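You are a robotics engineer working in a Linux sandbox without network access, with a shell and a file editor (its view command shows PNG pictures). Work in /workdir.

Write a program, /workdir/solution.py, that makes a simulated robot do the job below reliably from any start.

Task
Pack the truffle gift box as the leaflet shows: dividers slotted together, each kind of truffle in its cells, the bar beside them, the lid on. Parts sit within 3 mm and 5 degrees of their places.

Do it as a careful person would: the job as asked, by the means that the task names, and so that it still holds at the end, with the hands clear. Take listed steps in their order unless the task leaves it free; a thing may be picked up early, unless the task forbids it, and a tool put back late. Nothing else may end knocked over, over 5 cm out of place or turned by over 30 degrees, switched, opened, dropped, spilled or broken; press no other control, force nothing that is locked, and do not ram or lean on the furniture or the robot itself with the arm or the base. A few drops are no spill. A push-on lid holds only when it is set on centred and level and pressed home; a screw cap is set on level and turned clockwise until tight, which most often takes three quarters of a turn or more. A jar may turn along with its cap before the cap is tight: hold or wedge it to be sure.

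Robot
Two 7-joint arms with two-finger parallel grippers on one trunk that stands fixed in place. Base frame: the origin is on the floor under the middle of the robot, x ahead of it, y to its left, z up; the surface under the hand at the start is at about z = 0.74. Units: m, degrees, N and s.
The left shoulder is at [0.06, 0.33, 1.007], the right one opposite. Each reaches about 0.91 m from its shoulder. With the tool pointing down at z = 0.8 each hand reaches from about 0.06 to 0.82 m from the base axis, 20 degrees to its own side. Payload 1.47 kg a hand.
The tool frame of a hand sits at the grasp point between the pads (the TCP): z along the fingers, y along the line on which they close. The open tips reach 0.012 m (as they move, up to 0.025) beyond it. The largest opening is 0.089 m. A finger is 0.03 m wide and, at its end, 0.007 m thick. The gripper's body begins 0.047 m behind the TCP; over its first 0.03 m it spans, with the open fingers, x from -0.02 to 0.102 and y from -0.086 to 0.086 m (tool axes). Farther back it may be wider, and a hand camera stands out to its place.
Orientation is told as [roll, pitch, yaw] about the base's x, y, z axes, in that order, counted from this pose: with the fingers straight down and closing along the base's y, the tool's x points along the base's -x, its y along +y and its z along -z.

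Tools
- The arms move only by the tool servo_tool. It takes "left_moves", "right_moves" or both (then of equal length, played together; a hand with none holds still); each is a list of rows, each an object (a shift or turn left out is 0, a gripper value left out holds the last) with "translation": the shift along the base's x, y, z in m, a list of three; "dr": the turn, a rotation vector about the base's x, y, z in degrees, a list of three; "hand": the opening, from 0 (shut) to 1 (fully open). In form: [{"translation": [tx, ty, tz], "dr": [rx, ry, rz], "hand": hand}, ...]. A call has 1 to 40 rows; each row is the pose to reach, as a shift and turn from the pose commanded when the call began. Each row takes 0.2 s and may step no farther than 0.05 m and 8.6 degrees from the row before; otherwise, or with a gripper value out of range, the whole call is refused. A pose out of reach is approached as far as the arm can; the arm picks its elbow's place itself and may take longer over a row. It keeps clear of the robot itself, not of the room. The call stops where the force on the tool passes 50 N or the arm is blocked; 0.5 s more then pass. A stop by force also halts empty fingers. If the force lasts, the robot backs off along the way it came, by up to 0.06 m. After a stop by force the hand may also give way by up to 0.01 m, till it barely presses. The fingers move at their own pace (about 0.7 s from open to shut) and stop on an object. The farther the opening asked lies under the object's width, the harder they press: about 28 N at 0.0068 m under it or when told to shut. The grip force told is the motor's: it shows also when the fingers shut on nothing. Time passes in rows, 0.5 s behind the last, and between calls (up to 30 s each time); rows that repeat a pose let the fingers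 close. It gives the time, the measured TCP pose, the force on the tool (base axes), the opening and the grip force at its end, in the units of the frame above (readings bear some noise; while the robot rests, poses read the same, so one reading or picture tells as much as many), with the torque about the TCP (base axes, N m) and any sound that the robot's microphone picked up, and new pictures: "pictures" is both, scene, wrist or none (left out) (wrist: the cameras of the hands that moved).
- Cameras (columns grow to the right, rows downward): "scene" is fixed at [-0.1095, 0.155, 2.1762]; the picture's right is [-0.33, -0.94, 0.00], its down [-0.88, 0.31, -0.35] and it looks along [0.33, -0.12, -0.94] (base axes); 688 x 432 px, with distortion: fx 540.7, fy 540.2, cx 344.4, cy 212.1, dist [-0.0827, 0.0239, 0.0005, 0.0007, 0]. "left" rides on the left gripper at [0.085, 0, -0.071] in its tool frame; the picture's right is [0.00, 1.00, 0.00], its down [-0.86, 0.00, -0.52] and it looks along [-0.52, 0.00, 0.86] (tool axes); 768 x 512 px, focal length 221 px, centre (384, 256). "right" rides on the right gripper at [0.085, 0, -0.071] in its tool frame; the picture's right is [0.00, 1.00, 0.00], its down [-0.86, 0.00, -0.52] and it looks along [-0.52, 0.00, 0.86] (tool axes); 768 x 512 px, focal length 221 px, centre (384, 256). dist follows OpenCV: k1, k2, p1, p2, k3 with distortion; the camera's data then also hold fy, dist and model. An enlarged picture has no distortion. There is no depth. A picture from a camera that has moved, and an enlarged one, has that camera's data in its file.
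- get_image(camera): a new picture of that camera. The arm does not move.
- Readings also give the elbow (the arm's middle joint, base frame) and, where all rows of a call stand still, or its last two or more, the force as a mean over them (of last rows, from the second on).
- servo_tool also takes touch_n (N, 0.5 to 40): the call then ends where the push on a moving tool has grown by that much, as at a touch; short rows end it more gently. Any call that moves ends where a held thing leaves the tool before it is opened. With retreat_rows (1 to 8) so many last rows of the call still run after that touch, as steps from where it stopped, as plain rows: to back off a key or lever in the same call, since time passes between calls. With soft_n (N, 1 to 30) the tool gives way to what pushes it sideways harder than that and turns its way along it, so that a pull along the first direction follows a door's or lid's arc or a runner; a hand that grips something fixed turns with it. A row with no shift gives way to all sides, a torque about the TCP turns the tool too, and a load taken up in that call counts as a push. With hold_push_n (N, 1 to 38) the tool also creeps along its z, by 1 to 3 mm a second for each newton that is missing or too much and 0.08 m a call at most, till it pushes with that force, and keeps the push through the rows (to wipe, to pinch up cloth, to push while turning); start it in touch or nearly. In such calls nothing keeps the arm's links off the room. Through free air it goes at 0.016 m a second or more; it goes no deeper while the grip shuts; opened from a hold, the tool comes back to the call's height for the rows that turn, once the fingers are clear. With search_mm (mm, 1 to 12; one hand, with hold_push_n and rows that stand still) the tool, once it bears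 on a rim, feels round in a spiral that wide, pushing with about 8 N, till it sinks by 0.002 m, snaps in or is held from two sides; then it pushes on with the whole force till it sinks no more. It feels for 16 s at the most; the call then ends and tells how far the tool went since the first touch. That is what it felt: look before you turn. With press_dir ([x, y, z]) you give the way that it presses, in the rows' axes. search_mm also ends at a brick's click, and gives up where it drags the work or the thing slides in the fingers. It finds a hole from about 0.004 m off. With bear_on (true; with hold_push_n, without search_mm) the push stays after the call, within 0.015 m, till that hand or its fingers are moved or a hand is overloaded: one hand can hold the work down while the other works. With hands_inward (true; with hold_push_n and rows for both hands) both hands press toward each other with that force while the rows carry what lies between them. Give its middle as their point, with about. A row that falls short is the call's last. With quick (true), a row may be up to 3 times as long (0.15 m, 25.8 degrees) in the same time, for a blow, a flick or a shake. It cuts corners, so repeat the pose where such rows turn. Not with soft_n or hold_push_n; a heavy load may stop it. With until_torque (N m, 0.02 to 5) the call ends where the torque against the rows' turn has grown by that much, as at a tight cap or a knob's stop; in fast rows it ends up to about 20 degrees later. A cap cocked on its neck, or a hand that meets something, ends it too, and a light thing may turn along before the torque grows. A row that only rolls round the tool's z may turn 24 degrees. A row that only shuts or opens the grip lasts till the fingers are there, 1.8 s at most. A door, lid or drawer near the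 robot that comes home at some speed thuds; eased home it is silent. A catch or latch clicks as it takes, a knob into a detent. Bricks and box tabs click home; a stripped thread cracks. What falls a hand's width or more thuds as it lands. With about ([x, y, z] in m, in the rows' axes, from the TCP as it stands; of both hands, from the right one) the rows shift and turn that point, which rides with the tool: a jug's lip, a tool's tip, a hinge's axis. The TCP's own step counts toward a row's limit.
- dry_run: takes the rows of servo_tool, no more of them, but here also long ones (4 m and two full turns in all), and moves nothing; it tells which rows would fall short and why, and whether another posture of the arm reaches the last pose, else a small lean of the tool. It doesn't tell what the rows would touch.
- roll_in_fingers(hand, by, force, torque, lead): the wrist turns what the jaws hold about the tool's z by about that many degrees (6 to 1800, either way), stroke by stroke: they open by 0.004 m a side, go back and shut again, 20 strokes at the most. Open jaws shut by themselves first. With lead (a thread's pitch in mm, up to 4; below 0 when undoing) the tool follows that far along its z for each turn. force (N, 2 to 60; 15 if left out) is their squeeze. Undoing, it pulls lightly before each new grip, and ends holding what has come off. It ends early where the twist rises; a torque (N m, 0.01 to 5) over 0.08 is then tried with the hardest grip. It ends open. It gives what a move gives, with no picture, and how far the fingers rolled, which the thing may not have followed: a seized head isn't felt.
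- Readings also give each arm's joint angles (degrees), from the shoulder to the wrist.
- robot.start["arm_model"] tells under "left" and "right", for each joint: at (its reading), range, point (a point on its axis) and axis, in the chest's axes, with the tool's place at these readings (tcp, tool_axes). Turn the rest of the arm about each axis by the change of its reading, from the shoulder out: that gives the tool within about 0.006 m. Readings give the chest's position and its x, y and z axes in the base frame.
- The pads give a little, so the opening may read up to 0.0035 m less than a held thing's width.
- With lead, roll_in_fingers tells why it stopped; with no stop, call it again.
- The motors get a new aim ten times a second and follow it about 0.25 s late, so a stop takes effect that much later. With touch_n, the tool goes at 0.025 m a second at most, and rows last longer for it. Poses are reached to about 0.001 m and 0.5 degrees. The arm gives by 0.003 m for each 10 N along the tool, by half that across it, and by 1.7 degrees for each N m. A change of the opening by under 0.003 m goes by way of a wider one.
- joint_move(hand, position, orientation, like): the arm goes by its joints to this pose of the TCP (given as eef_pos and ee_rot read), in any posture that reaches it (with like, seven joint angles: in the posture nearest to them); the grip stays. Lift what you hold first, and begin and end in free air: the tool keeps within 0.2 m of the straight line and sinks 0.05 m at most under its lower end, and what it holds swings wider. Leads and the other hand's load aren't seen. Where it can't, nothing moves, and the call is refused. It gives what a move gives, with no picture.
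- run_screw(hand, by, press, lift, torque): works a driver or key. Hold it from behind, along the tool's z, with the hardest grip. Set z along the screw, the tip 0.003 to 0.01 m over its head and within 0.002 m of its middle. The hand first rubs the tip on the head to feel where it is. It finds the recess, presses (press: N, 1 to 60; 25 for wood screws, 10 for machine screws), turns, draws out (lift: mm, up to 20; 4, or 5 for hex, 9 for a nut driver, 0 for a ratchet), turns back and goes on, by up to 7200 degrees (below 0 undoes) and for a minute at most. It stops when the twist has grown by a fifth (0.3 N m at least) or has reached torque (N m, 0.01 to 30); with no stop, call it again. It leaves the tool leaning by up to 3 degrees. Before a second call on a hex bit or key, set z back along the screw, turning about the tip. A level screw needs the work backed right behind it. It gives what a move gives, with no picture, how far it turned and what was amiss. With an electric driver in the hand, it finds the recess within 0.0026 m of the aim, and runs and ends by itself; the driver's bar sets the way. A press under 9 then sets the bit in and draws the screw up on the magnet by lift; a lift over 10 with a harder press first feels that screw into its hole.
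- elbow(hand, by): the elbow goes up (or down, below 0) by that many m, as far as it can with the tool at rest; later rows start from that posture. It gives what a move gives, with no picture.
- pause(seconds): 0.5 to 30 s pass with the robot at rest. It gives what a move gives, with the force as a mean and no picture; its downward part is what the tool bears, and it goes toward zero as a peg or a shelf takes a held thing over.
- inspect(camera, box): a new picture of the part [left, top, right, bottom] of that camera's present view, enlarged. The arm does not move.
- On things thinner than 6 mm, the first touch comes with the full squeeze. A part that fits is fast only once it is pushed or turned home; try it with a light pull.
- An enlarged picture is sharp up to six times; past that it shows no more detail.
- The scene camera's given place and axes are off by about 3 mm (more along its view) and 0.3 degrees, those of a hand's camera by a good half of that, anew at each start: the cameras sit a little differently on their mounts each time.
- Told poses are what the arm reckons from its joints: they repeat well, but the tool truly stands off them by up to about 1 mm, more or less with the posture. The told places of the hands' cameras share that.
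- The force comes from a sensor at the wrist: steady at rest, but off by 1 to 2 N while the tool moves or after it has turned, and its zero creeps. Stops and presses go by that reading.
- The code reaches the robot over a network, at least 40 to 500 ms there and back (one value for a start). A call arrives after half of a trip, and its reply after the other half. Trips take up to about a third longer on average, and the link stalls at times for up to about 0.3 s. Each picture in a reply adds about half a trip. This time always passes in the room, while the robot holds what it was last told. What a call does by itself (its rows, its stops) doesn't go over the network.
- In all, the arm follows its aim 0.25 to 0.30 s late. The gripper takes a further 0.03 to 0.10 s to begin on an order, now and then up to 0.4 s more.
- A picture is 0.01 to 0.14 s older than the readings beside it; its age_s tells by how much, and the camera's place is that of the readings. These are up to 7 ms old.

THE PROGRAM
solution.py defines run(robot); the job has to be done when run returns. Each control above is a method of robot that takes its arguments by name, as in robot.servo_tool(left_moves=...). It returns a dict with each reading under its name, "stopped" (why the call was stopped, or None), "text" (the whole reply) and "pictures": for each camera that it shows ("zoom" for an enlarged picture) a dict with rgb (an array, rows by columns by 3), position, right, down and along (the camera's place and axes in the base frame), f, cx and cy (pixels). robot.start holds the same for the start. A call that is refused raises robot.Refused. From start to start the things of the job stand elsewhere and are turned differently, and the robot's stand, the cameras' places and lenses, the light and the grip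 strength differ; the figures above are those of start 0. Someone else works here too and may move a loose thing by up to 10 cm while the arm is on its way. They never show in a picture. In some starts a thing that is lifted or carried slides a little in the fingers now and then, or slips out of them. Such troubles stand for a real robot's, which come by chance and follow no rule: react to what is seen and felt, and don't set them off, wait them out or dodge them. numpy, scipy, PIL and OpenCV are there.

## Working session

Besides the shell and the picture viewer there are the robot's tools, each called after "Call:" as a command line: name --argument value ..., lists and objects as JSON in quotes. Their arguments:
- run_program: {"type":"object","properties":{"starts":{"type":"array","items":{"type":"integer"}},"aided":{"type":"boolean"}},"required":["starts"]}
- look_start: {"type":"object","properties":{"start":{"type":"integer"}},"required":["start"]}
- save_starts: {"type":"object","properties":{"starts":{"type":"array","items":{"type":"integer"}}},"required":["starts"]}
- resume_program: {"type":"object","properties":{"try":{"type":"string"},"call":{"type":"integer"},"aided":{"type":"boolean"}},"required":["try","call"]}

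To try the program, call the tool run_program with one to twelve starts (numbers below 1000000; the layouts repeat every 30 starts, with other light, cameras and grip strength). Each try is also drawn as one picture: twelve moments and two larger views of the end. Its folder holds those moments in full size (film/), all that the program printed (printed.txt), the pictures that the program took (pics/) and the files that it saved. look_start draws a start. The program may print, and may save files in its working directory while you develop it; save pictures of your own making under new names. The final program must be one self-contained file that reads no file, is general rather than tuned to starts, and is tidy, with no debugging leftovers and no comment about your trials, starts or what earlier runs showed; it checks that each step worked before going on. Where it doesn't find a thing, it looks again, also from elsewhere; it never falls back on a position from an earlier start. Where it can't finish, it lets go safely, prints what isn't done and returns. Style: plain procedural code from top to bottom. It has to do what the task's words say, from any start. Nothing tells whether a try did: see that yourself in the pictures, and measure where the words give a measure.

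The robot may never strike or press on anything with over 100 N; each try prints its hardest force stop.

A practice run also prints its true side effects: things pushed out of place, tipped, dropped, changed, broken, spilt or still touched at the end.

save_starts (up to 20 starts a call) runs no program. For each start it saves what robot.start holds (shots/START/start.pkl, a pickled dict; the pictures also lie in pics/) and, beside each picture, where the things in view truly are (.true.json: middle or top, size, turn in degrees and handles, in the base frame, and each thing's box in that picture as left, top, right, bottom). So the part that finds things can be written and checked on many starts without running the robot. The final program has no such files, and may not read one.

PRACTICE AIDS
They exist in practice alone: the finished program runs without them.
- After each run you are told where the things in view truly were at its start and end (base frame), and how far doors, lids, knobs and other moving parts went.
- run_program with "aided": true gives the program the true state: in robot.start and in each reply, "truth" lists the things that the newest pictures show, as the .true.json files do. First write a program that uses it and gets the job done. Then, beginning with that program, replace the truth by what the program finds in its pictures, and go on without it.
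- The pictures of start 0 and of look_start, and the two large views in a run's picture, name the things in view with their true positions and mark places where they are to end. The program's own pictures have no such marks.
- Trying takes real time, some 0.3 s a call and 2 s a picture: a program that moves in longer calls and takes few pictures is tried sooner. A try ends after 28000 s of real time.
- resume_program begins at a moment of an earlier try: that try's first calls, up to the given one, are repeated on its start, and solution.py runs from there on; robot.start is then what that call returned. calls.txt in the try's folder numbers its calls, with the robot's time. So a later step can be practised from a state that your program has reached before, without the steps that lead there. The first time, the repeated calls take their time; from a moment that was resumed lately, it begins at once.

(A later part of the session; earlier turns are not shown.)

```bash
cd /workdir && ls -la . tools view runs && cat tools/fit0.py && cat tools/base.py
```

```text
.:
total 36
drwxr-xr-x  8 agent agent 4096 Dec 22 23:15 .
drwxr-xr-x 22 root  root  4096 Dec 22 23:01 ..
drwxr-xr-x  2 agent agent 4096 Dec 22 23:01 pics
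drwxr-xr-x  7 agent agent 4096 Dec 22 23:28 runs
drwxr-xr-x 32 agent agent 4096 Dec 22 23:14 shots
-rw-r--r--  1 agent agent 3848 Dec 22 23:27 solution.py
drwxr-xr-x  3 agent agent 4096 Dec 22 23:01 start0
drwxr-xr-x  2 agent agent 4096 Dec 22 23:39 tools
drwxr-xr-x  2 agent agent 4096 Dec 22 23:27 view

runs:
total 28
drwxr-xr-x 7 agent agent 4096 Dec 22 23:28 .
drwxr-xr-x 8 agent agent 4096 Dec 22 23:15 ..
drwxr-xr-x 3 agent agent 4096 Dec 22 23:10 002_start1
drwxr-xr-x 4 agent agent 4096 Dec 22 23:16 004_start0
drwxr-xr-x 4 agent agent 4096 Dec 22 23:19 005_start0
drwxr-xr-x 4 agent agent 4096 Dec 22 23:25 006_start0
drwxr-xr-x 4 agent agent 4096 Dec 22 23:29 007_start0

tools:
total 40
drwxr-xr-x 2 agent agent 4096 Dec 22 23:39 .
drwxr-xr-x 8 agent agent 4096 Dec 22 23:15 ..
-rw-r--r-- 1 agent agent 3114 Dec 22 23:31 ba_box.py
-rw-r--r-- 1 agent agent 3627 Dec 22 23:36 ba_gen.py
-rw-r--r-- 1 agent agent 2168 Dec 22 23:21 base.py
-rw-r--r-- 1 agent agent 5200 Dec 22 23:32 fit0.py
-rw-r--r-- 1 agent agent  795 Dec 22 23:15 montage.py
-rw-r--r-- 1 agent agent 1601 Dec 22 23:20 pic.py
-rw-r--r-- 1 agent agent 1869 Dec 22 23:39 tints.py

view:
total 48616
drwxr-xr-x 2 agent agent     4096 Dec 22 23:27 .
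drwxr-xr-x 8 agent agent     4096 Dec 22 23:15 ..
-rw-r--r-- 1 agent agent  1084878 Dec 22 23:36 a.png
-rw-r--r-- 1 agent agent  4425808 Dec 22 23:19 b.png
-rw-r--r-- 1 agent agent 33070314 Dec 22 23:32 ba.pkl
-rw-r--r-- 1 agent agent  4487385 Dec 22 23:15 m0.png
-rw-r--r-- 1 agent agent  3363448 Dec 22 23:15 m1.png
-rw-r--r-- 1 agent agent  3333257 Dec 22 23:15 m2.png
import numpy as np, cv2, itertools
from scipy.spatial.transform import Rotation as Rot
from scipy.optimize import least_squares
NEUTRAL,PURPLE,GOLD,ORANGE,HIDDEN=range(5)
TINT=np.array([[0,0],[0.5,0.35],[0.2,-0.55],[0.7,-0.9],[0,0]])
def pose(R=np.eye(3),t=(0,0,0)):
    T=np.eye(4); T[:3,:3]=R; T[:3,3]=t; return T
def twist(v): return pose(Rot.from_rotvec(v[3:]).as_matrix(),v[:3])
def flat(x,y,z,yaw): return pose(Rot.from_euler('z',yaw).as_matrix(),(x,y,z))
def apply(T,P): return np.asarray(P)@T[:3,:3].T+T[:3,3]
inv=np.linalg.inv
def told(p): return pose(np.column_stack([p['right'],p['down'],p['along']]),p['position'])
def project(p,C,P):
    q=apply(inv(C),P); return q[...,:2]/np.maximum(q[...,2:],1e-3)*p['f']+[p['cx']-.5,p['cy']-.5]
def rays(p,C,uv):
    return np.concatenate([(uv-[p['cx']-.5,p['cy']-.5])/p['f'],np.ones_like(uv[...,:1])],-1)@C[:3,:3].T
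def cast(bodies,o,d):
    depth=np.full(len(d),np.inf); mat=np.zeros(len(d),int)
    for T,blocks in bodies:
        b=np.array(blocks); oo=apply(inv(T),o); dd=d@T[:3,:3]; dd=np.where(abs(dd)<1e-12,1e-12,dd)[:,None]
        t0=(b[:,0:6:2]-oo)/dd; t1=(b[:,1:6:2]-oo)/dd
        near=np.minimum(t0,t1).max(2); far=np.maximum(t0,t1).min(2)
        near[(near>far)|(near<0)]=np.inf
        k=near.argmin(1); t=near.min(1); m=t<depth
        depth[m]=t[m]; mat[m]=b[k[m],6]
    return depth,mat
def edge_points(blocks,gap):
    out=[]
    for i,b in enumerate(blocks):
        for ax in range(3):
            o=[a for a in range(3) if a!=ax]; L=b[2*ax+1]-b[2*ax]
            if L<0.004: continue
            n=max(1,int(L/gap))
            for s,t in itertools.product((0,1),(0,1)):
                f=np.zeros((n,3)); f[:,ax]=(np.arange(n)+.5)/n; f[:,o[0]]=s; f[:,o[1]]=t
                out.append(np.column_stack([f,np.full(n,i),np.full(n,ax)]))
    return np.vstack(out)
def place(blocks,E):
    b=np.array(blocks)[E[:,3].astype(int)]
    return b[:,0:6:2]+E[:,:3]*(b[:,1:6:2]-b[:,0:6:2])
def tint(rgb):
    l=np.log(np.maximum(rgb,0)+8); return np.stack([l[...,0]-l[...,1],l[...,2]-l[...,1]],-1)
def find_edges(p,C,bodies,i,reach,gap=0.003):
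    T,blocks=bodies[i]; E=edge_points(blocks,gap); Q=place(blocks,E); P=apply(T,Q)
    uv=project(p,C,P); tg=project(p,C,P+1e-4*T[:3,:3].T[E[:,4].astype(int)])-uv
    tg/=np.linalg.norm(tg,axis=1,keepdims=True)+1e-12; n=tg@[[0,1],[-1,0]]
    z=apply(inv(C),P)[:,2]; H,W=p['rgb'].shape[:2]
    ok=(z>0.02)&(uv>6).all(1)&(uv<[W-7,H-7]).all(1)
    E,uv,tg,n,z=E[ok],uv[ok],tg[ok],n[ok],z[ok]
    probes=uv[:,None]+np.array([-3,-.3,.3,3])[None,:,None]*n[:,None]
    d,m=cast(bodies,C[:3,3],rays(p,C,probes.reshape(-1,2))); d=d.reshape(-1,4); m=m.reshape(-1,4)
    ok=(abs(d[:,1:3].min(1)-z)<0.002)&(m[:,0]==m[:,1])&(m[:,2]==m[:,3])&(m[:,1]!=m[:,2])&(m!=HIDDEN).all(1)
    E,uv,tg,n,m=E[ok],uv[ok],tg[ok],n[ok],m[ok]
    if not len(E): return E,uv,n,np.zeros(0,bool),m
    s=np.arange(-2*reach-6,2*reach+7)*.5
    g=(uv[:,None,None]+s[None,:,None,None]*n[:,None,None]+np.arange(-2,3)[None,None,:,None]*tg[:,None,None]).astype(np.float32)
    prof=cv2.remap(p['rgb'].astype(np.float32),g[...,0].reshape(len(E),-1),g[...,1].reshape(len(E),-1),cv2.INTER_LINEAR,borderMode=cv2.BORDER_REPLICATE).reshape(len(E),len(s),5,3).mean(2)
    w=lambda k: prof[:,6+k:len(s)-6+k]
    A=(w(4)+w(5)+w(6))/3; B=(w(-4)+w(-5)+w(-6))/3
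    want=(TINT[m[:,2]]-TINT[m[:,1]])[:,None]
    got=tint(A)-tint(B)
    match=np.linalg.norm(got-want,axis=2)/np.linalg.norm(want,axis=2)
    u=(A-B)/(np.linalg.norm(A-B,axis=2,keepdims=True)+1e-6)
    grad=((w(2)-w(-2))*u).sum(2)
    score=grad*np.clip(1.5*(0.85-match),0,1)
    k=score.argmax(1); r=np.arange(len(E))
    win=prof[r[:,None],k[:,None]+np.arange(2,11)]
    f=((win-B[r,k][:,None])*u[r,k][:,None]).sum(2)/(np.linalg.norm((A-B)[r,k],axis=1)[:,None]+1e-6)
    off=s[k+6]+2-.5*np.trapezoid(f,axis=1)
    good=(score[r,k]>3)&(abs(off-s[k+6])<1)&(k>0)&(k<score.shape[1]-1)
    return E,uv+off[:,None]*n,n,good,m
def adjust(res,x,x0,sigma,scale,px=1.0,steps=4):
    for _ in range(steps):
        r=res(x); J=np.column_stack([(res(x+1e-6*e)-r)/1e-6 for e in np.eye(len(x))])
        w=1/(1+(r/scale)**2)/px**2
        N=J.T@(w[:,None]*J)+np.diag(1/sigma**2)
        x=x-np.linalg.solve(N,J.T@(w*r)+(x-x0)/sigma**2)
    return x,r,np.linalg.inv(N)
def rect(p,C,T,xr,yr,res,grid,gain=1.3):
    xs=np.arange(xr[0],xr[1],res); ys=np.arange(yr[1],yr[0],-res); X,Y=np.meshgrid(xs,ys)
    uv=project(p,C,apply(T,np.dstack([X,Y,0*X]))).astype(np.float32)
    im=np.clip(cv2.remap(p['rgb'],uv[...,0],uv[...,1],cv2.INTER_CUBIC)[:,:,::-1]*gain,0,255).astype(np.uint8)
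    for x in np.arange(np.ceil(xr[0]/grid)*grid,xr[1],grid):
        u=int(round((x-xr[0])/res)); im[::5,u:u+1]=(255,255,0); cv2.putText(im,'%g'%round(x*1000,1),(u+1,10),0,0.35,(0,255,255),1)
    for y in np.arange(np.ceil(yr[0]/grid)*grid,yr[1],grid):
        v=int(round((yr[1]-y)/res)); im[v:v+1,::5]=(255,255,0); cv2.putText(im,'%g'%round(y*1000,1),(1,v-1),0,0.35,(0,255,255),1)
    return im
def upright(x,y,z): return pose(np.array([[1,0,0],[0,0,-1],[0,1,0]]),(x,y,z))
def stack(ims,out):
    w=max(i.shape[1] for i in ims); cv2.imwrite(out,np.vstack([np.pad(i,((0,4),(0,w-i.shape[1]),(0,0))) for i in ims]))
import json, pickle
import numpy as np, cv2
from scipy.spatial.transform import Rotation as Rot
R0=np.diag([-1.,1.,-1.])
class S: pass
st=S()
def begin(robot):
    st.robot=robot; st.last=robot.start
def call(name,**k):
    r=getattr(st.robot,name)(**k)
    if 'left_eef_pos' in r: st.last=r
    return r
def pos(h): return np.array(st.last[h+'_eef_pos'])
def rot(h): return Rot.from_euler('xyz',st.last[h+'_ee_rot'],degrees=True)
def rows_to(h,p,rpy=None,hand=None,step=0.04,astep=7):
    d=np.array(p)-pos(h)
    rv=np.zeros(3) if rpy is None else (Rot.from_euler('xyz',rpy,degrees=True)*rot(h).inv()).as_rotvec(degrees=True)
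    n=max(1,int(np.ceil(max(np.linalg.norm(d)/step,np.linalg.norm(rv)/astep))))
    rows=[]
    for i in range(1,n+1):
        r={'translation':(d*i/n).tolist(),'dr':(rv*i/n).tolist()}
        if hand is not None: r['hand']=hand
        rows.append(r)
    return rows
def move(h,p,rpy=None,hand=None,step=0.04,**k):
    rows=rows_to(h,p,rpy,hand,step); rows.append(rows[-1])
    r=call('servo_tool',**{h+'_moves':rows},**k)
    print(h,np.round(p,4),'->',r[h+'_eef_pos'],r[h+'_ee_rot'],r[h+'_wrist_force'],r[h+'_width'],r['stopped'])
    return r
CAM_P=np.array([0.085,0,-0.071]); 
def cam_of(h):
    R=rot(h).as_matrix()@R0
    a=np.array([-0.52,0,0.854]); a/=np.linalg.norm(a); r=np.array([0,1.,0]); d=np.cross(a,r)
    return dict(position=pos(h)+R@CAM_P,right=R@r,down=R@d,along=R@a,f=220.7,cx=384.,cy=256.)
def proj(c,P):
    d=np.asarray(P,float)-c['position']
    z=d@c['along']
    return np.stack([c['cx']+c['f']*(d@c['right'])/z,c['cy']+c['f']*(d@c['down'])/z],-1)
def zoom(h,P,k=4):
    u,v=proj(cam_of(h),P); w,hh=384/k,256/k
    u=np.clip(u,w,768-w); v=np.clip(v,hh,512-hh)
    r=call('inspect',camera=h,box=[int(u-w),int(v-hh),int(u-w)+int(2*w),int(v-hh)+int(2*hh)])
    return r['pictures']['zoom']
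LOG=[]
def snap(h,P=None,k=2,tag=''):
    if P is None: p=call('get_image',camera=h)['pictures'][h]
    else: p=zoom(h,P,k)
    p=dict(p); p['hand']=h; p['tag']=tag; p['state']={a:b for a,b in st.last.items() if a not in('pictures','text','truth')}
    LOG.append(p); return p
def dump(name): pickle.dump(LOG,open(name,'wb'))
```

```bash
cd /workdir && cat tools/ba_box.py; cat tools/ba_gen.py; cat tools/montage.py; cat tools/pic.py; cat solution.py
```

```text
import sys,pickle; sys.path.insert(0,'tools')
from fit0 import *
from pic import load
np.set_printoptions(suppress=True,linewidth=150)
L=[p for p in pickle.load(open('runs/006_start0/log.pkl','rb')) if p['tag']=='box']
for n in ('018','021','022','023'):
    p=load(f'runs/005_start0/pics/{n}_zoom'); p['hand']='right'; L.append(p)
bi=[0]*len(L)
M=pickle.load(open('runs/007_start0/log.pkl','rb')); L+=[M[i] for i in (0,1,3,5)]; bi+=[1]*4
names='tb Lb Wb tw top tt ch sx0 sx1 sy zb Li Wi zs'.split()
s0=np.array([.005,.1227,.0807,.003,.027,.0012,.002,.093,.112,.06,.0003,.114,.072,.0002])
def boxm(s):
    tb,Lb,Wb,tw,top,tt,ch,sx0,sx1,sy,zb,Li,Wi,zs=s
    B=[(-Lb,Lb,-Wb,Wb,zb,tb,PURPLE),(sx0,sx1,-sy,sy,tb-.001,tb+zs,ORANGE)]
    for t,z0,z1 in ((tw,tb,top-ch),(tt,top-ch,top)):
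        B+=[(-Li,Li,Wi,Wi+t,z0,z1,GOLD),(-Li,Li,-Wi-t,-Wi,z0,z1,GOLD),(Li,Li+t,-Wi,Wi,z0,z1,GOLD),(-Li-t,-Li,-Wi,Wi,z0,z1,GOLD)]
    for i in range(4):
        x=-.066+.048*i
        B+=[(x-.006,x+.006,Wi-.006,Wi,tb,top-.002,HIDDEN),(x-.006,x+.006,-Wi,-Wi+.006,tb,top-.002,HIDDEN)]
    return B
T0=[flat(.428,.042,.74,np.radians(-92)),flat(.399,.031,.74,np.radians(-92))]
N=len(L); hi=[int(p['hand']=='left') for p in L]
def unpack(v):
    X=v[:6*N].reshape(-1,6); H=v[6*N:6*N+12].reshape(2,6); b=v[6*N+12:6*N+20].reshape(2,4)
    return X,H,[t@twist([c[0],c[1],c[2],0,0,c[3]]) for t,c in zip(T0,b)],v[6*N+20:]
v0=np.r_[np.zeros(6*N+20),s0]; v=v0.copy(); v[6*N:6*N+12]=[-.002,.002,0,0,.003,.008,0,-.0017,-.0023,0,.002,.004]
cam=lambda i,X,H: told(L[i])@twist(H[hi[i]])@twist(X[i])
ss=np.full(len(s0),.001); ss[names.index('top')]=1e-6
sigma=np.r_[np.tile([.0004]*3+[np.radians(.05)]*3,N),np.tile([.003]*3+[.01]*3,2),np.tile([.002,.002,.001,.02],2),ss]
for reach,sc in ((8,2),(6,1),(4,.5),(3,.3),(2,.3)):
    X,H,T,s=unpack(v); obs=[]
    for i,p in enumerate(L):
        E,uv,n,good,m=find_edges(p,cam(i,X,H),[(T[bi[i]],boxm(s))],0,reach*(1 if p['f']<600 else 3),.003 if p['f']<600 else .0015); obs.append((E[good],uv[good],n[good],m[good]))
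    def res(v):
        X,H,T,s=unpack(v); B=boxm(s)
        return np.concatenate([((project(L[i],cam(i,X,H),apply(T[bi[i]],place(B,E)))-uv)*n).sum(1) for i,(E,uv,n,m) in enumerate(obs)])
    v,r,_=adjust(res,v,v0,sigma,sc,steps=5)
    X,H,T,s=unpack(v)
    print(reach,np.median(abs(r)).round(3),dict(zip(names,np.round(s*1000,2).tolist())))
print(np.round(H*[1000,1000,1000,57.3,57.3,57.3],2),np.round(v[6*N+12:6*N+20].reshape(2,4)*[1000,1000,1000,57.3],2))
print(np.round(X.std(0)*[1000,1000,1000,57.3,57.3,57.3],2))
pickle.dump((L,[cam(i,X,H) for i in range(N)],[T[b] for b in bi],H),open('view/ba.pkl','wb'))
from collections import defaultdict
D=defaultdict(list)
for i,(E,uv,n,m) in enumerate(obs):
    r=((project(L[i],cam(i,X,H),apply(T[bi[i]],place(boxm(s),E)))-uv)*n).sum(1)
    for e,rr,mm in zip(E,r,m):
        f=list(e[:3]); f[int(e[4])]=-1
        D[(int(e[3]),tuple(int(a) for a in f),min(mm),max(mm))].append(rr*(1 if mm[1]>mm[2] else -1))
for k in sorted(D):
    if len(D[k])>100: print(k[0],k[1],int(k[2]),int(k[3]),len(D[k]),np.round(np.percentile(D[k],[15,50,85]),2))
import sys,pickle; sys.path.insert(0,'tools')
from fit0 import *
from pic import load
np.set_printoptions(suppress=True,linewidth=150)
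_,_,_,H=pickle.load(open('view/ba.pkl','rb'))
cam0=lambda p: told(p)@twist(H[int(p['hand']=='left')])
M=pickle.load(open('runs/007_start0/log.pkl','rb')); A=pickle.load(open('runs/006_start0/log.pkl','rb'))
def ld(path,h):
    p=load(path); p['hand']=h; return p
def ba(L,model,s0,T0,ssig=.003,gap=.003,r0=12):
    N=len(L); v0=np.r_[np.zeros(6*N+3),s0]; v=v0.copy()
    un=lambda v:(v[:6*N].reshape(-1,6),T0@twist([v[6*N],v[6*N+1],0,0,0,v[6*N+2]]),v[6*N+3:])
    sigma=np.r_[np.tile([.0003]*3+[np.radians(.04)]*3,N),.01,.01,.1,np.full(len(s0),ssig)]
    for reach,sc in ((r0,3),(8,2),(6,1),(4,.5),(3,.3),(2,.3)):
        X,T,s=un(v); obs=[]
        for i,p in enumerate(L):
            E,uv,n,good,m=find_edges(p,cam0(p)@twist(X[i]),[(T,model(s))],0,reach*(1 if p['f']<600 else 2),gap); obs.append((E[good],uv[good],n[good]))
        def res(v):
            X,T,s=un(v); B=model(s)
            return np.concatenate([((project(L[i],cam0(L[i])@twist(X[i]),apply(T,place(B,E)))-uv)*n).sum(1) for i,(E,uv,n) in enumerate(obs)])
        v,r,_=adjust(res,v,v0,sigma,sc,steps=4)
    X,T,s=un(v); print([len(o[0]) for o in obs],np.median(abs(r)).round(3),np.round(s*1000,2),T[:2,3].round(4),np.degrees(np.arctan2(T[1,0],T[0,0])).round(2))
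    return T
def lid(s):
    l,w,h,fl,fw,t,rb=s; k=.003
    return [(-l,l,w-k,w,0,h-t,PURPLE),(-l,l,-w,k-w,0,h-t,PURPLE),(l-k,l,-w,w,0,h-t,PURPLE),(-l,k-l,-w,w,0,h-t,PURPLE),
            (-l,l,fw,w,h-t,h,PURPLE),(-l,l,-w,-fw,h-t,h,PURPLE),(fl,l,-w,w,h-t,h,PURPLE),(-l,-fl,-w,w,h-t,h,PURPLE),
            (-rb,rb,-w-.0003,w+.0003,h-.0002,h+.0003,GOLD),(-.018,.018,-.018,.018,h,h+.018,HIDDEN)]
if __name__=='__main__':
    TL=ba([p for p in A if p['tag']=='lid']+[M[5],M[6]],lid,np.array([.1208,.0788,.04,.106,.065,.002,.006]),flat(.3703,.3285,.74,np.radians(-82)))
    from pic import hit
    p=ld('runs/005_start0/pics/003_zoom','right'); 
    a=hit(p,767-935*.8,511-418*.8,.77); b=hit(p,767-828*.8,511-378*.8,.77); print(a,b)
    d=(b-a)/np.linalg.norm(b-a); c=a+d*.055
    bar=lambda s:[(-s[0],s[0],-s[1],s[1],0,s[2],ORANGE)]
    ba([p,ld('runs/005_start0/pics/029_zoom','right'),ld('runs/005_start0/pics/028_right','right'),ld('runs/004_start0/pics/006_right','right'),ld('runs/005_start0/pics/027_zoom','right'),M[2]],bar,np.array([.055,.008,.03]),flat(c[0],c[1],.74,np.arctan2(d[1],d[0])),.005,r0=20)
    a=rect(M[6],cam0(M[6]),TL@upright(0,0,0),(-.025,.025),(.03,.07),.00008,.005)
    p=ld('runs/005_start0/pics/027_zoom','right'); b=rect(p,cam0(p),flat(.407,-.174,.746,np.radians(-90))@upright(0,0,0),(-.025,.025),(-.003,.037),.00008,.005)
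    p=M[2]; c=rect(p,cam0(p),flat(.407,-.174,.746,np.radians(-120))@upright(0,0,0),(-.025,.025),(-.003,.037),.00008,.005)
    stack([np.hstack([a[:500],b[:500],c[:500]])],'view/a.png')
    # leaflet corners by two views
    def tri(obs):
        N=np.zeros((3,3)); r=np.zeros(3)
        for p,uv in obs:
            C=cam0(p); d=rays(p,C,np.array(uv,float)); d/=np.linalg.norm(d); Q=np.eye(3)-np.outer(d,d); N+=Q; r+=Q@C[:3,3]
        return np.linalg.solve(N,r).round(4)
    p=ld('runs/005_start0/pics/003_zoom','right'); z=lambda x,y:(767-x*.8,511-y*.8)
    print('bl',hit(p,*z(265,505),.742),'br',hit(p,*z(808,504),.742))
    q=ld('shots/0/pics/000_right','right')
    print('tr',tri([(p,z(863,100)),(ld('runs/005_start0/pics/002_right','right'),(0,0))][:1]+[(q,(380,440))]), C if 0 else '')
    C=cam0(p); d=rays(p,C,np.array(z(863,100))); y=hit(p,*z(808,504),.742)[1]; print('tr',C[:3,3]+d*(y-C[1,3])/d[1])
import sys, cv2, numpy as np
def montage(files, out, cols=3, w=640, labels=None):
    ims=[]
    for i,f in enumerate(files):
        im=cv2.imread(f) if isinstance(f,str) else f
        im=cv2.resize(im,(w,int(im.shape[0]*w/im.shape[1])),interpolation=cv2.INTER_AREA if w<im.shape[1] else cv2.INTER_CUBIC)
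        cv2.putText(im,labels[i] if labels else (f[-32:] if isinstance(f,str) else str(i)),(4,14),0,0.5,(0,255,255),1)
        ims.append(im)
    h=max(i.shape[0] for i in ims)
    ims=[np.pad(i,((0,h-i.shape[0]),(0,0),(0,0))) for i in ims]
    while len(ims)%cols: ims.append(np.zeros_like(ims[0]))
    cv2.imwrite(out,np.vstack([np.hstack(ims[r:r+cols]) for r in range(0,len(ims),cols)]))
if __name__=='__main__':
    montage(sys.argv[4:],sys.argv[1],int(sys.argv[2]),int(sys.argv[3]))
import json, cv2, numpy as np
def load(path):
    path=path[:-4] if path.endswith('.png') else path
    c=json.load(open(path+'.json'))
    c={k:(np.array(v) if isinstance(v,list) else v) for k,v in c.items()}
    c['rgb']=cv2.imread(path+'.png')[:,:,::-1].copy()
    return c
def proj(c,P):
    d=np.asarray(P,float)-c['position']
    z=d@c['along']; x=(d@c['right'])/z; y=(d@c['down'])/z
    if 'dist' in c:
        k1,k2,p1,p2,k3=c['dist']; r2=x*x+y*y; g=1+k1*r2+k2*r2*r2+k3*r2**3
        x,y=x*g+2*p1*x*y+p2*(r2+2*x*x), y*g+p1*(r2+2*y*y)+2*p2*x*y
    return np.stack([c['cx']+c['f']*x,c['cy']+c.get('fy',c['f'])*y],-1)
def ray(c,u,v):
    return c['along']+c['right']*(u-c['cx'])/c['f']+c['down']*(v-c['cy'])/c['f']
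def hit(c,u,v,z):
    r=ray(c,u,v); return c['position']+r*(z-c['position'][2])/r[2]
def rect(c,o,ex,ey,xr,yr,res,grid=None,gain=1.0):
    xs=np.arange(xr[0],xr[1],res); ys=np.arange(yr[1],yr[0],-res)
    X,Y=np.meshgrid(xs,ys)
    P=np.array(o)+X[...,None]*np.array(ex)+Y[...,None]*np.array(ey)
    uv=proj(c,P).astype(np.float32)
    im=cv2.remap(c['rgb'],uv[...,0],uv[...,1],cv2.INTER_CUBIC)[:,:,::-1].copy()
    im=np.clip(im*gain,0,255).astype(np.uint8)
    if grid:
        for x in np.arange(np.ceil(xr[0]/grid)*grid,xr[1],grid):
            u=int(round((x-xr[0])/res)); im[::4,u:u+1]=(255,255,0); cv2.putText(im,'%d'%round(x*1000),(u+1,10),0,0.35,(0,255,255),1)
        for y in np.arange(np.ceil(yr[0]/grid)*grid,yr[1],grid):
            v=int(round((yr[1]-y)/res)); im[v:v+1,::4]=(255,255,0); cv2.putText(im,'%d'%round(y*1000),(1,v-1),0,0.35,(0,255,255),1)
    return im
import json, pickle
import numpy as np, cv2
from scipy.spatial.transform import Rotation as Rot
R0=np.diag([-1.,1.,-1.])
class S: pass
st=S()
def begin(robot):
    st.robot=robot; st.last=robot.start
def call(name,**k):
    r=getattr(st.robot,name)(**k)
    if 'left_eef_pos' in r: st.last=r
    return r
def pos(h): return np.array(st.last[h+'_eef_pos'])
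def rot(h): return Rot.from_euler('xyz',st.last[h+'_ee_rot'],degrees=True)
def rows_to(h,p,rpy=None,hand=None,step=0.04,astep=7):
    d=np.array(p)-pos(h)
    rv=np.zeros(3) if rpy is None else (Rot.from_euler('xyz',rpy,degrees=True)*rot(h).inv()).as_rotvec(degrees=True)
    n=max(1,int(np.ceil(max(np.linalg.norm(d)/step,np.linalg.norm(rv)/astep))))
    rows=[]
    for i in range(1,n+1):
        r={'translation':(d*i/n).tolist(),'dr':(rv*i/n).tolist()}
        if hand is not None: r['hand']=hand
        rows.append(r)
    return rows
def move(h,p,rpy=None,hand=None,step=0.04,**k):
    rows=rows_to(h,p,rpy,hand,step); rows.append(rows[-1])
    r=call('servo_tool',**{h+'_moves':rows},**k)
    print(h,np.round(p,4),'->',r[h+'_eef_pos'],r[h+'_ee_rot'],r[h+'_wrist_force'],r[h+'_width'],r['stopped'])
    return r
CAM_P=np.array([0.085,0,-0.071]); 
def cam_of(h):
    R=rot(h).as_matrix()@R0
    a=np.array([-0.52,0,0.854]); a/=np.linalg.norm(a); r=np.array([0,1.,0]); d=np.cross(a,r)
    return dict(position=pos(h)+R@CAM_P,right=R@r,down=R@d,along=R@a,f=220.7,cx=384.,cy=256.)
def proj(c,P):
    d=np.asarray(P,float)-c['position']
    z=d@c['along']
    return np.stack([c['cx']+c['f']*(d@c['right'])/z,c['cy']+c['f']*(d@c['down'])/z],-1)
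def zoom(h,P,k=4):
    u,v=proj(cam_of(h),P); w,hh=384/k,256/k
    u=np.clip(u,w,768-w); v=np.clip(v,hh,512-hh)
    r=call('inspect',camera=h,box=[int(u-w),int(v-hh),int(u-w)+int(2*w),int(v-hh)+int(2*hh)])
    return r['pictures']['zoom']
LOG=[]
def snap(h,P=None,k=2,tag=''):
    if P is None: p=call('get_image',camera=h)['pictures'][h]
    else: p=zoom(h,P,k)
    p=dict(p); p['hand']=h; p['tag']=tag; p['state']={a:b for a,b in st.last.items() if a not in('pictures','text','truth')}
    LOG.append(p); return p
def dump(name): pickle.dump(LOG,open(name,'wb'))
def run(robot):
    begin(robot)
    move('left',[0.45,0.45,1.0],[0,0,20])
    move('right',[0.45,0.04,0.9],[0,0,0])
    rng=np.random.default_rng(0)
    for mode in range(4):
      for k in range(5):
        d=rng.uniform(-0.0015,0.0015,3)
        lift=np.array([0,0,[0.002,0.004,0.002,0.01][mode]])
        tw=[[0,0,0],[0,0,0],[1.5,1.5,1.5],[0,0,0]][mode]
        if mode==3: rows=[{'translation':(d+lift*(1-i/5)).tolist()} for i in range(6)]
        else: rows=[{'translation':(d+lift).tolist(),'dr':tw}]*2+[{'translation':d.tolist()}]*2
        if mode==0 and k==0: c=np.zeros(3)
        c=c+d
        r=call('servo_tool',right_moves=rows)
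        print(mode,np.round((pos('right')-c-[0.45,0.04,0.9])*1000,1),r['right_ee_rot'])
    move('right',[0.33,-0.06,0.9],[0,-40,0])
    move('right',[0.33,-0.075,0.815],[0,-42,0]); 
    snap('right',[0.348,-0.072,0.755],6,'a')
    snap('right',[0.50,-0.072,0.755],6,'a')
    snap('right',[0.407,-0.174,0.762],6,'a')
    move('right',[0.43,-0.06,0.9],[0,0,0])
    move('right',[0.44,-0.06,0.82],[0,0,0])
    snap('right',[0.355,-0.072,0.767],6,'a')
    snap('right',[0.358,-0.035,0.767],6,'a')
    move('right',[0.45,-0.25,1.0],[0,0,0])
    move('left',[0.30,0.22,0.9],[0,-40,10])
    move('left',[0.28,0.22,0.825],[0,-42,10])
    snap('left',[0.27,0.21,0.755],3,'a')
    snap('left',[0.365,0.31,0.785],6,'a')
    move('left',[0.30,0.22,0.92],[0,0,10])
    move('left',[0.55,0.33,0.9],[0,0,109])
    move('left',[0.545,0.435,0.82],[0,0,109])
    snap('left',[0.544,0.353,0.752],6,'a')
    move('left',[0.64,0.36,0.84],[0,0,19])
    move('left',[0.68,0.37,0.81],[0,0,19])
    snap('left',[0.654,0.339,0.752],1.4,'a')
    dump('log.pkl')
```

View /workdir/start0/pics/000_scene.png

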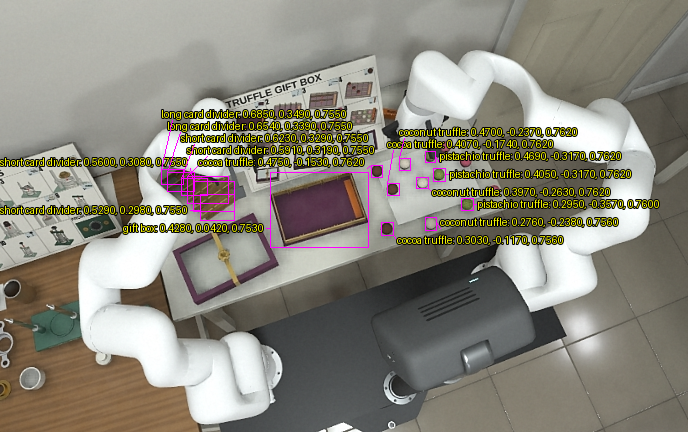

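```bash
cd /workdir && ls runs/005_start0/pics runs/004_start0/pics | head -100; python3 tools/montage.py view/a.png 2 768 runs/005_start0/pics/002_right.png runs/005_start0/pics/003_zoom.png shots/0/pics/000_left.png shots/0/pics/000_right.png; cat shots/0/pics/000_scene.true.json | head -c 2500
```

```text
runs/004_start0/pics:
000_left.json
000_left.png
000_right.json
000_right.png
000_scene.json
000_scene.png
002_right.json
002_right.png
003_zoom.json
003_zoom.png
004_right.json
004_right.png
006_right.json
006_right.png
007_left.json
007_left.png
008_left.json
008_left.png

runs/005_start0/pics:
000_left.json
000_left.png
000_right.json
000_right.png
000_scene.json
000_scene.png
002_right.json
002_right.png
003_zoom.json
003_zoom.png
017_right.json
017_right.png
018_zoom.json
018_zoom.png
020_right.json
020_right.png
021_zoom.json
021_zoom.png
022_zoom.json
022_zoom.png
023_zoom.json
023_zoom.png
026_right.json
026_right.png
027_zoom.json
027_zoom.png
028_right.json
028_right.png
029_zoom.json
029_zoom.png
030_left.json
030_left.png
032_zoom.json
032_zoom.png
033_zoom.json
033_zoom.png
035_left.json
035_left.png
037_zoom.json
037_zoom.png
039_left.json
039_left.png
040_zoom.json
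040_zoom.png
{"time_s": 0.0, "things": [{"name": "gift box", "centre": [0.428, 0.042, 0.753], "size": [0.246, 0.162, 0.027], "yaw": -92.0, "tilt": 0, "foot_top_z": [0.74, 0.767], "box": [270, 172, 368, 247]}, {"name": "short card divider", "centre": [0.529, 0.298, 0.755], "size": [0.142, 0.003, 0.02], "yaw": -71.0, "tilt": 0, "foot_top_z": [0.745, 0.765], "box": [200, 194, 234, 220]}, {"name": "short card divider", "centre": [0.56, 0.308, 0.755], "size": [0.142, 0.003, 0.02], "yaw": -71.0, "tilt": 0, "foot_top_z": [0.745, 0.765], "box": [193, 181, 234, 211]}, {"name": "short card divider", "centre": [0.591, 0.319, 0.755], "size": [0.142, 0.003, 0.02], "yaw": -71.0, "tilt": 0, "foot_top_z": [0.745, 0.765], "box": [187, 176, 228, 203]}, {"name": "short card divider", "centre": [0.623, 0.329, 0.755], "size": [0.142, 0.003, 0.02], "yaw": -71.0, "tilt": 0, "foot_top_z": [0.745, 0.765], "box": [181, 178, 207, 195]}, {"name": "long card divider", "centre": [0.654, 0.339, 0.755], "size": [0.201, 0.003, 0.02], "yaw": -71.0, "tilt": 0, "foot_top_z": [0.745, 0.765], "box": [167, 172, 194, 191]}, {"name": "long card divider", "centre": [0.685, 0.349, 0.755], "size": [0.201, 0.003, 0.02], "yaw": -71.0, "tilt": 0, "foot_top_z": [0.745, 0.765], "box": [161, 169, 183, 184]}, {"name": "cocoa truffle", "centre": [0.303, -0.117, 0.756], "size": [0.033, 0.033, 0.033], "yaw": 0.0, "tilt": 0, "foot_top_z": [0.74, 0.773], "box": [381, 222, 393, 235]}, {"name": "cocoa truffle", "centre": [0.407, -0.174, 0.762], "size": [0.033, 0.033, 0.033], "yaw": 47.0, "tilt": 0, "foot_top_z": [0.746, 0.779], "box": [387, 183, 399, 195]}, {"name": "cocoa truffle", "centre": [0.475, -0.153, 0.762], "size": [0.033, 0.033, 0.033], "yaw": 3.0, "tilt": 0, "foot_top_z": [0.746, 0.779], "box": [371, 165, 382, 177]},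 {"name": "coconut truffle", "centre": [0.276, -0.238, 0.756], "size": [0.033, 0.033, 0.033], "yaw": -112.0, "tilt": 0, "foot_top_z": [0.74, 0.773], "box": [425, 217, 436, 230]}, {"name": "coconut truffle", "centre": [0.397, -0.263, 0.762], "size": [0.033, 0.033, 0.033], "yaw": 150.0, "tilt": 0, "foot_top_z": [0.746, 0.779], "box": [416, 177, 428, 188]}, {"name": "coconut truffle", "centre": [0.47, -0.237, 0.762], "size": [0.033, 0.033, 0.033], "yaw": 22.0, "tilt": 0, "foot_top_z": [0.746, 0.779], "box": [399, 158, 410, 170]}, {"name": "pistachio truffle", "centre": [0.295, -0.357, 0.76], "size": [0.033, 0.033, 0.033], "yaw": 22.0, "tilt": 19, "foot_top_z": [0.737, 0.782], "box": [461, 198, 473, 210]}, 
```

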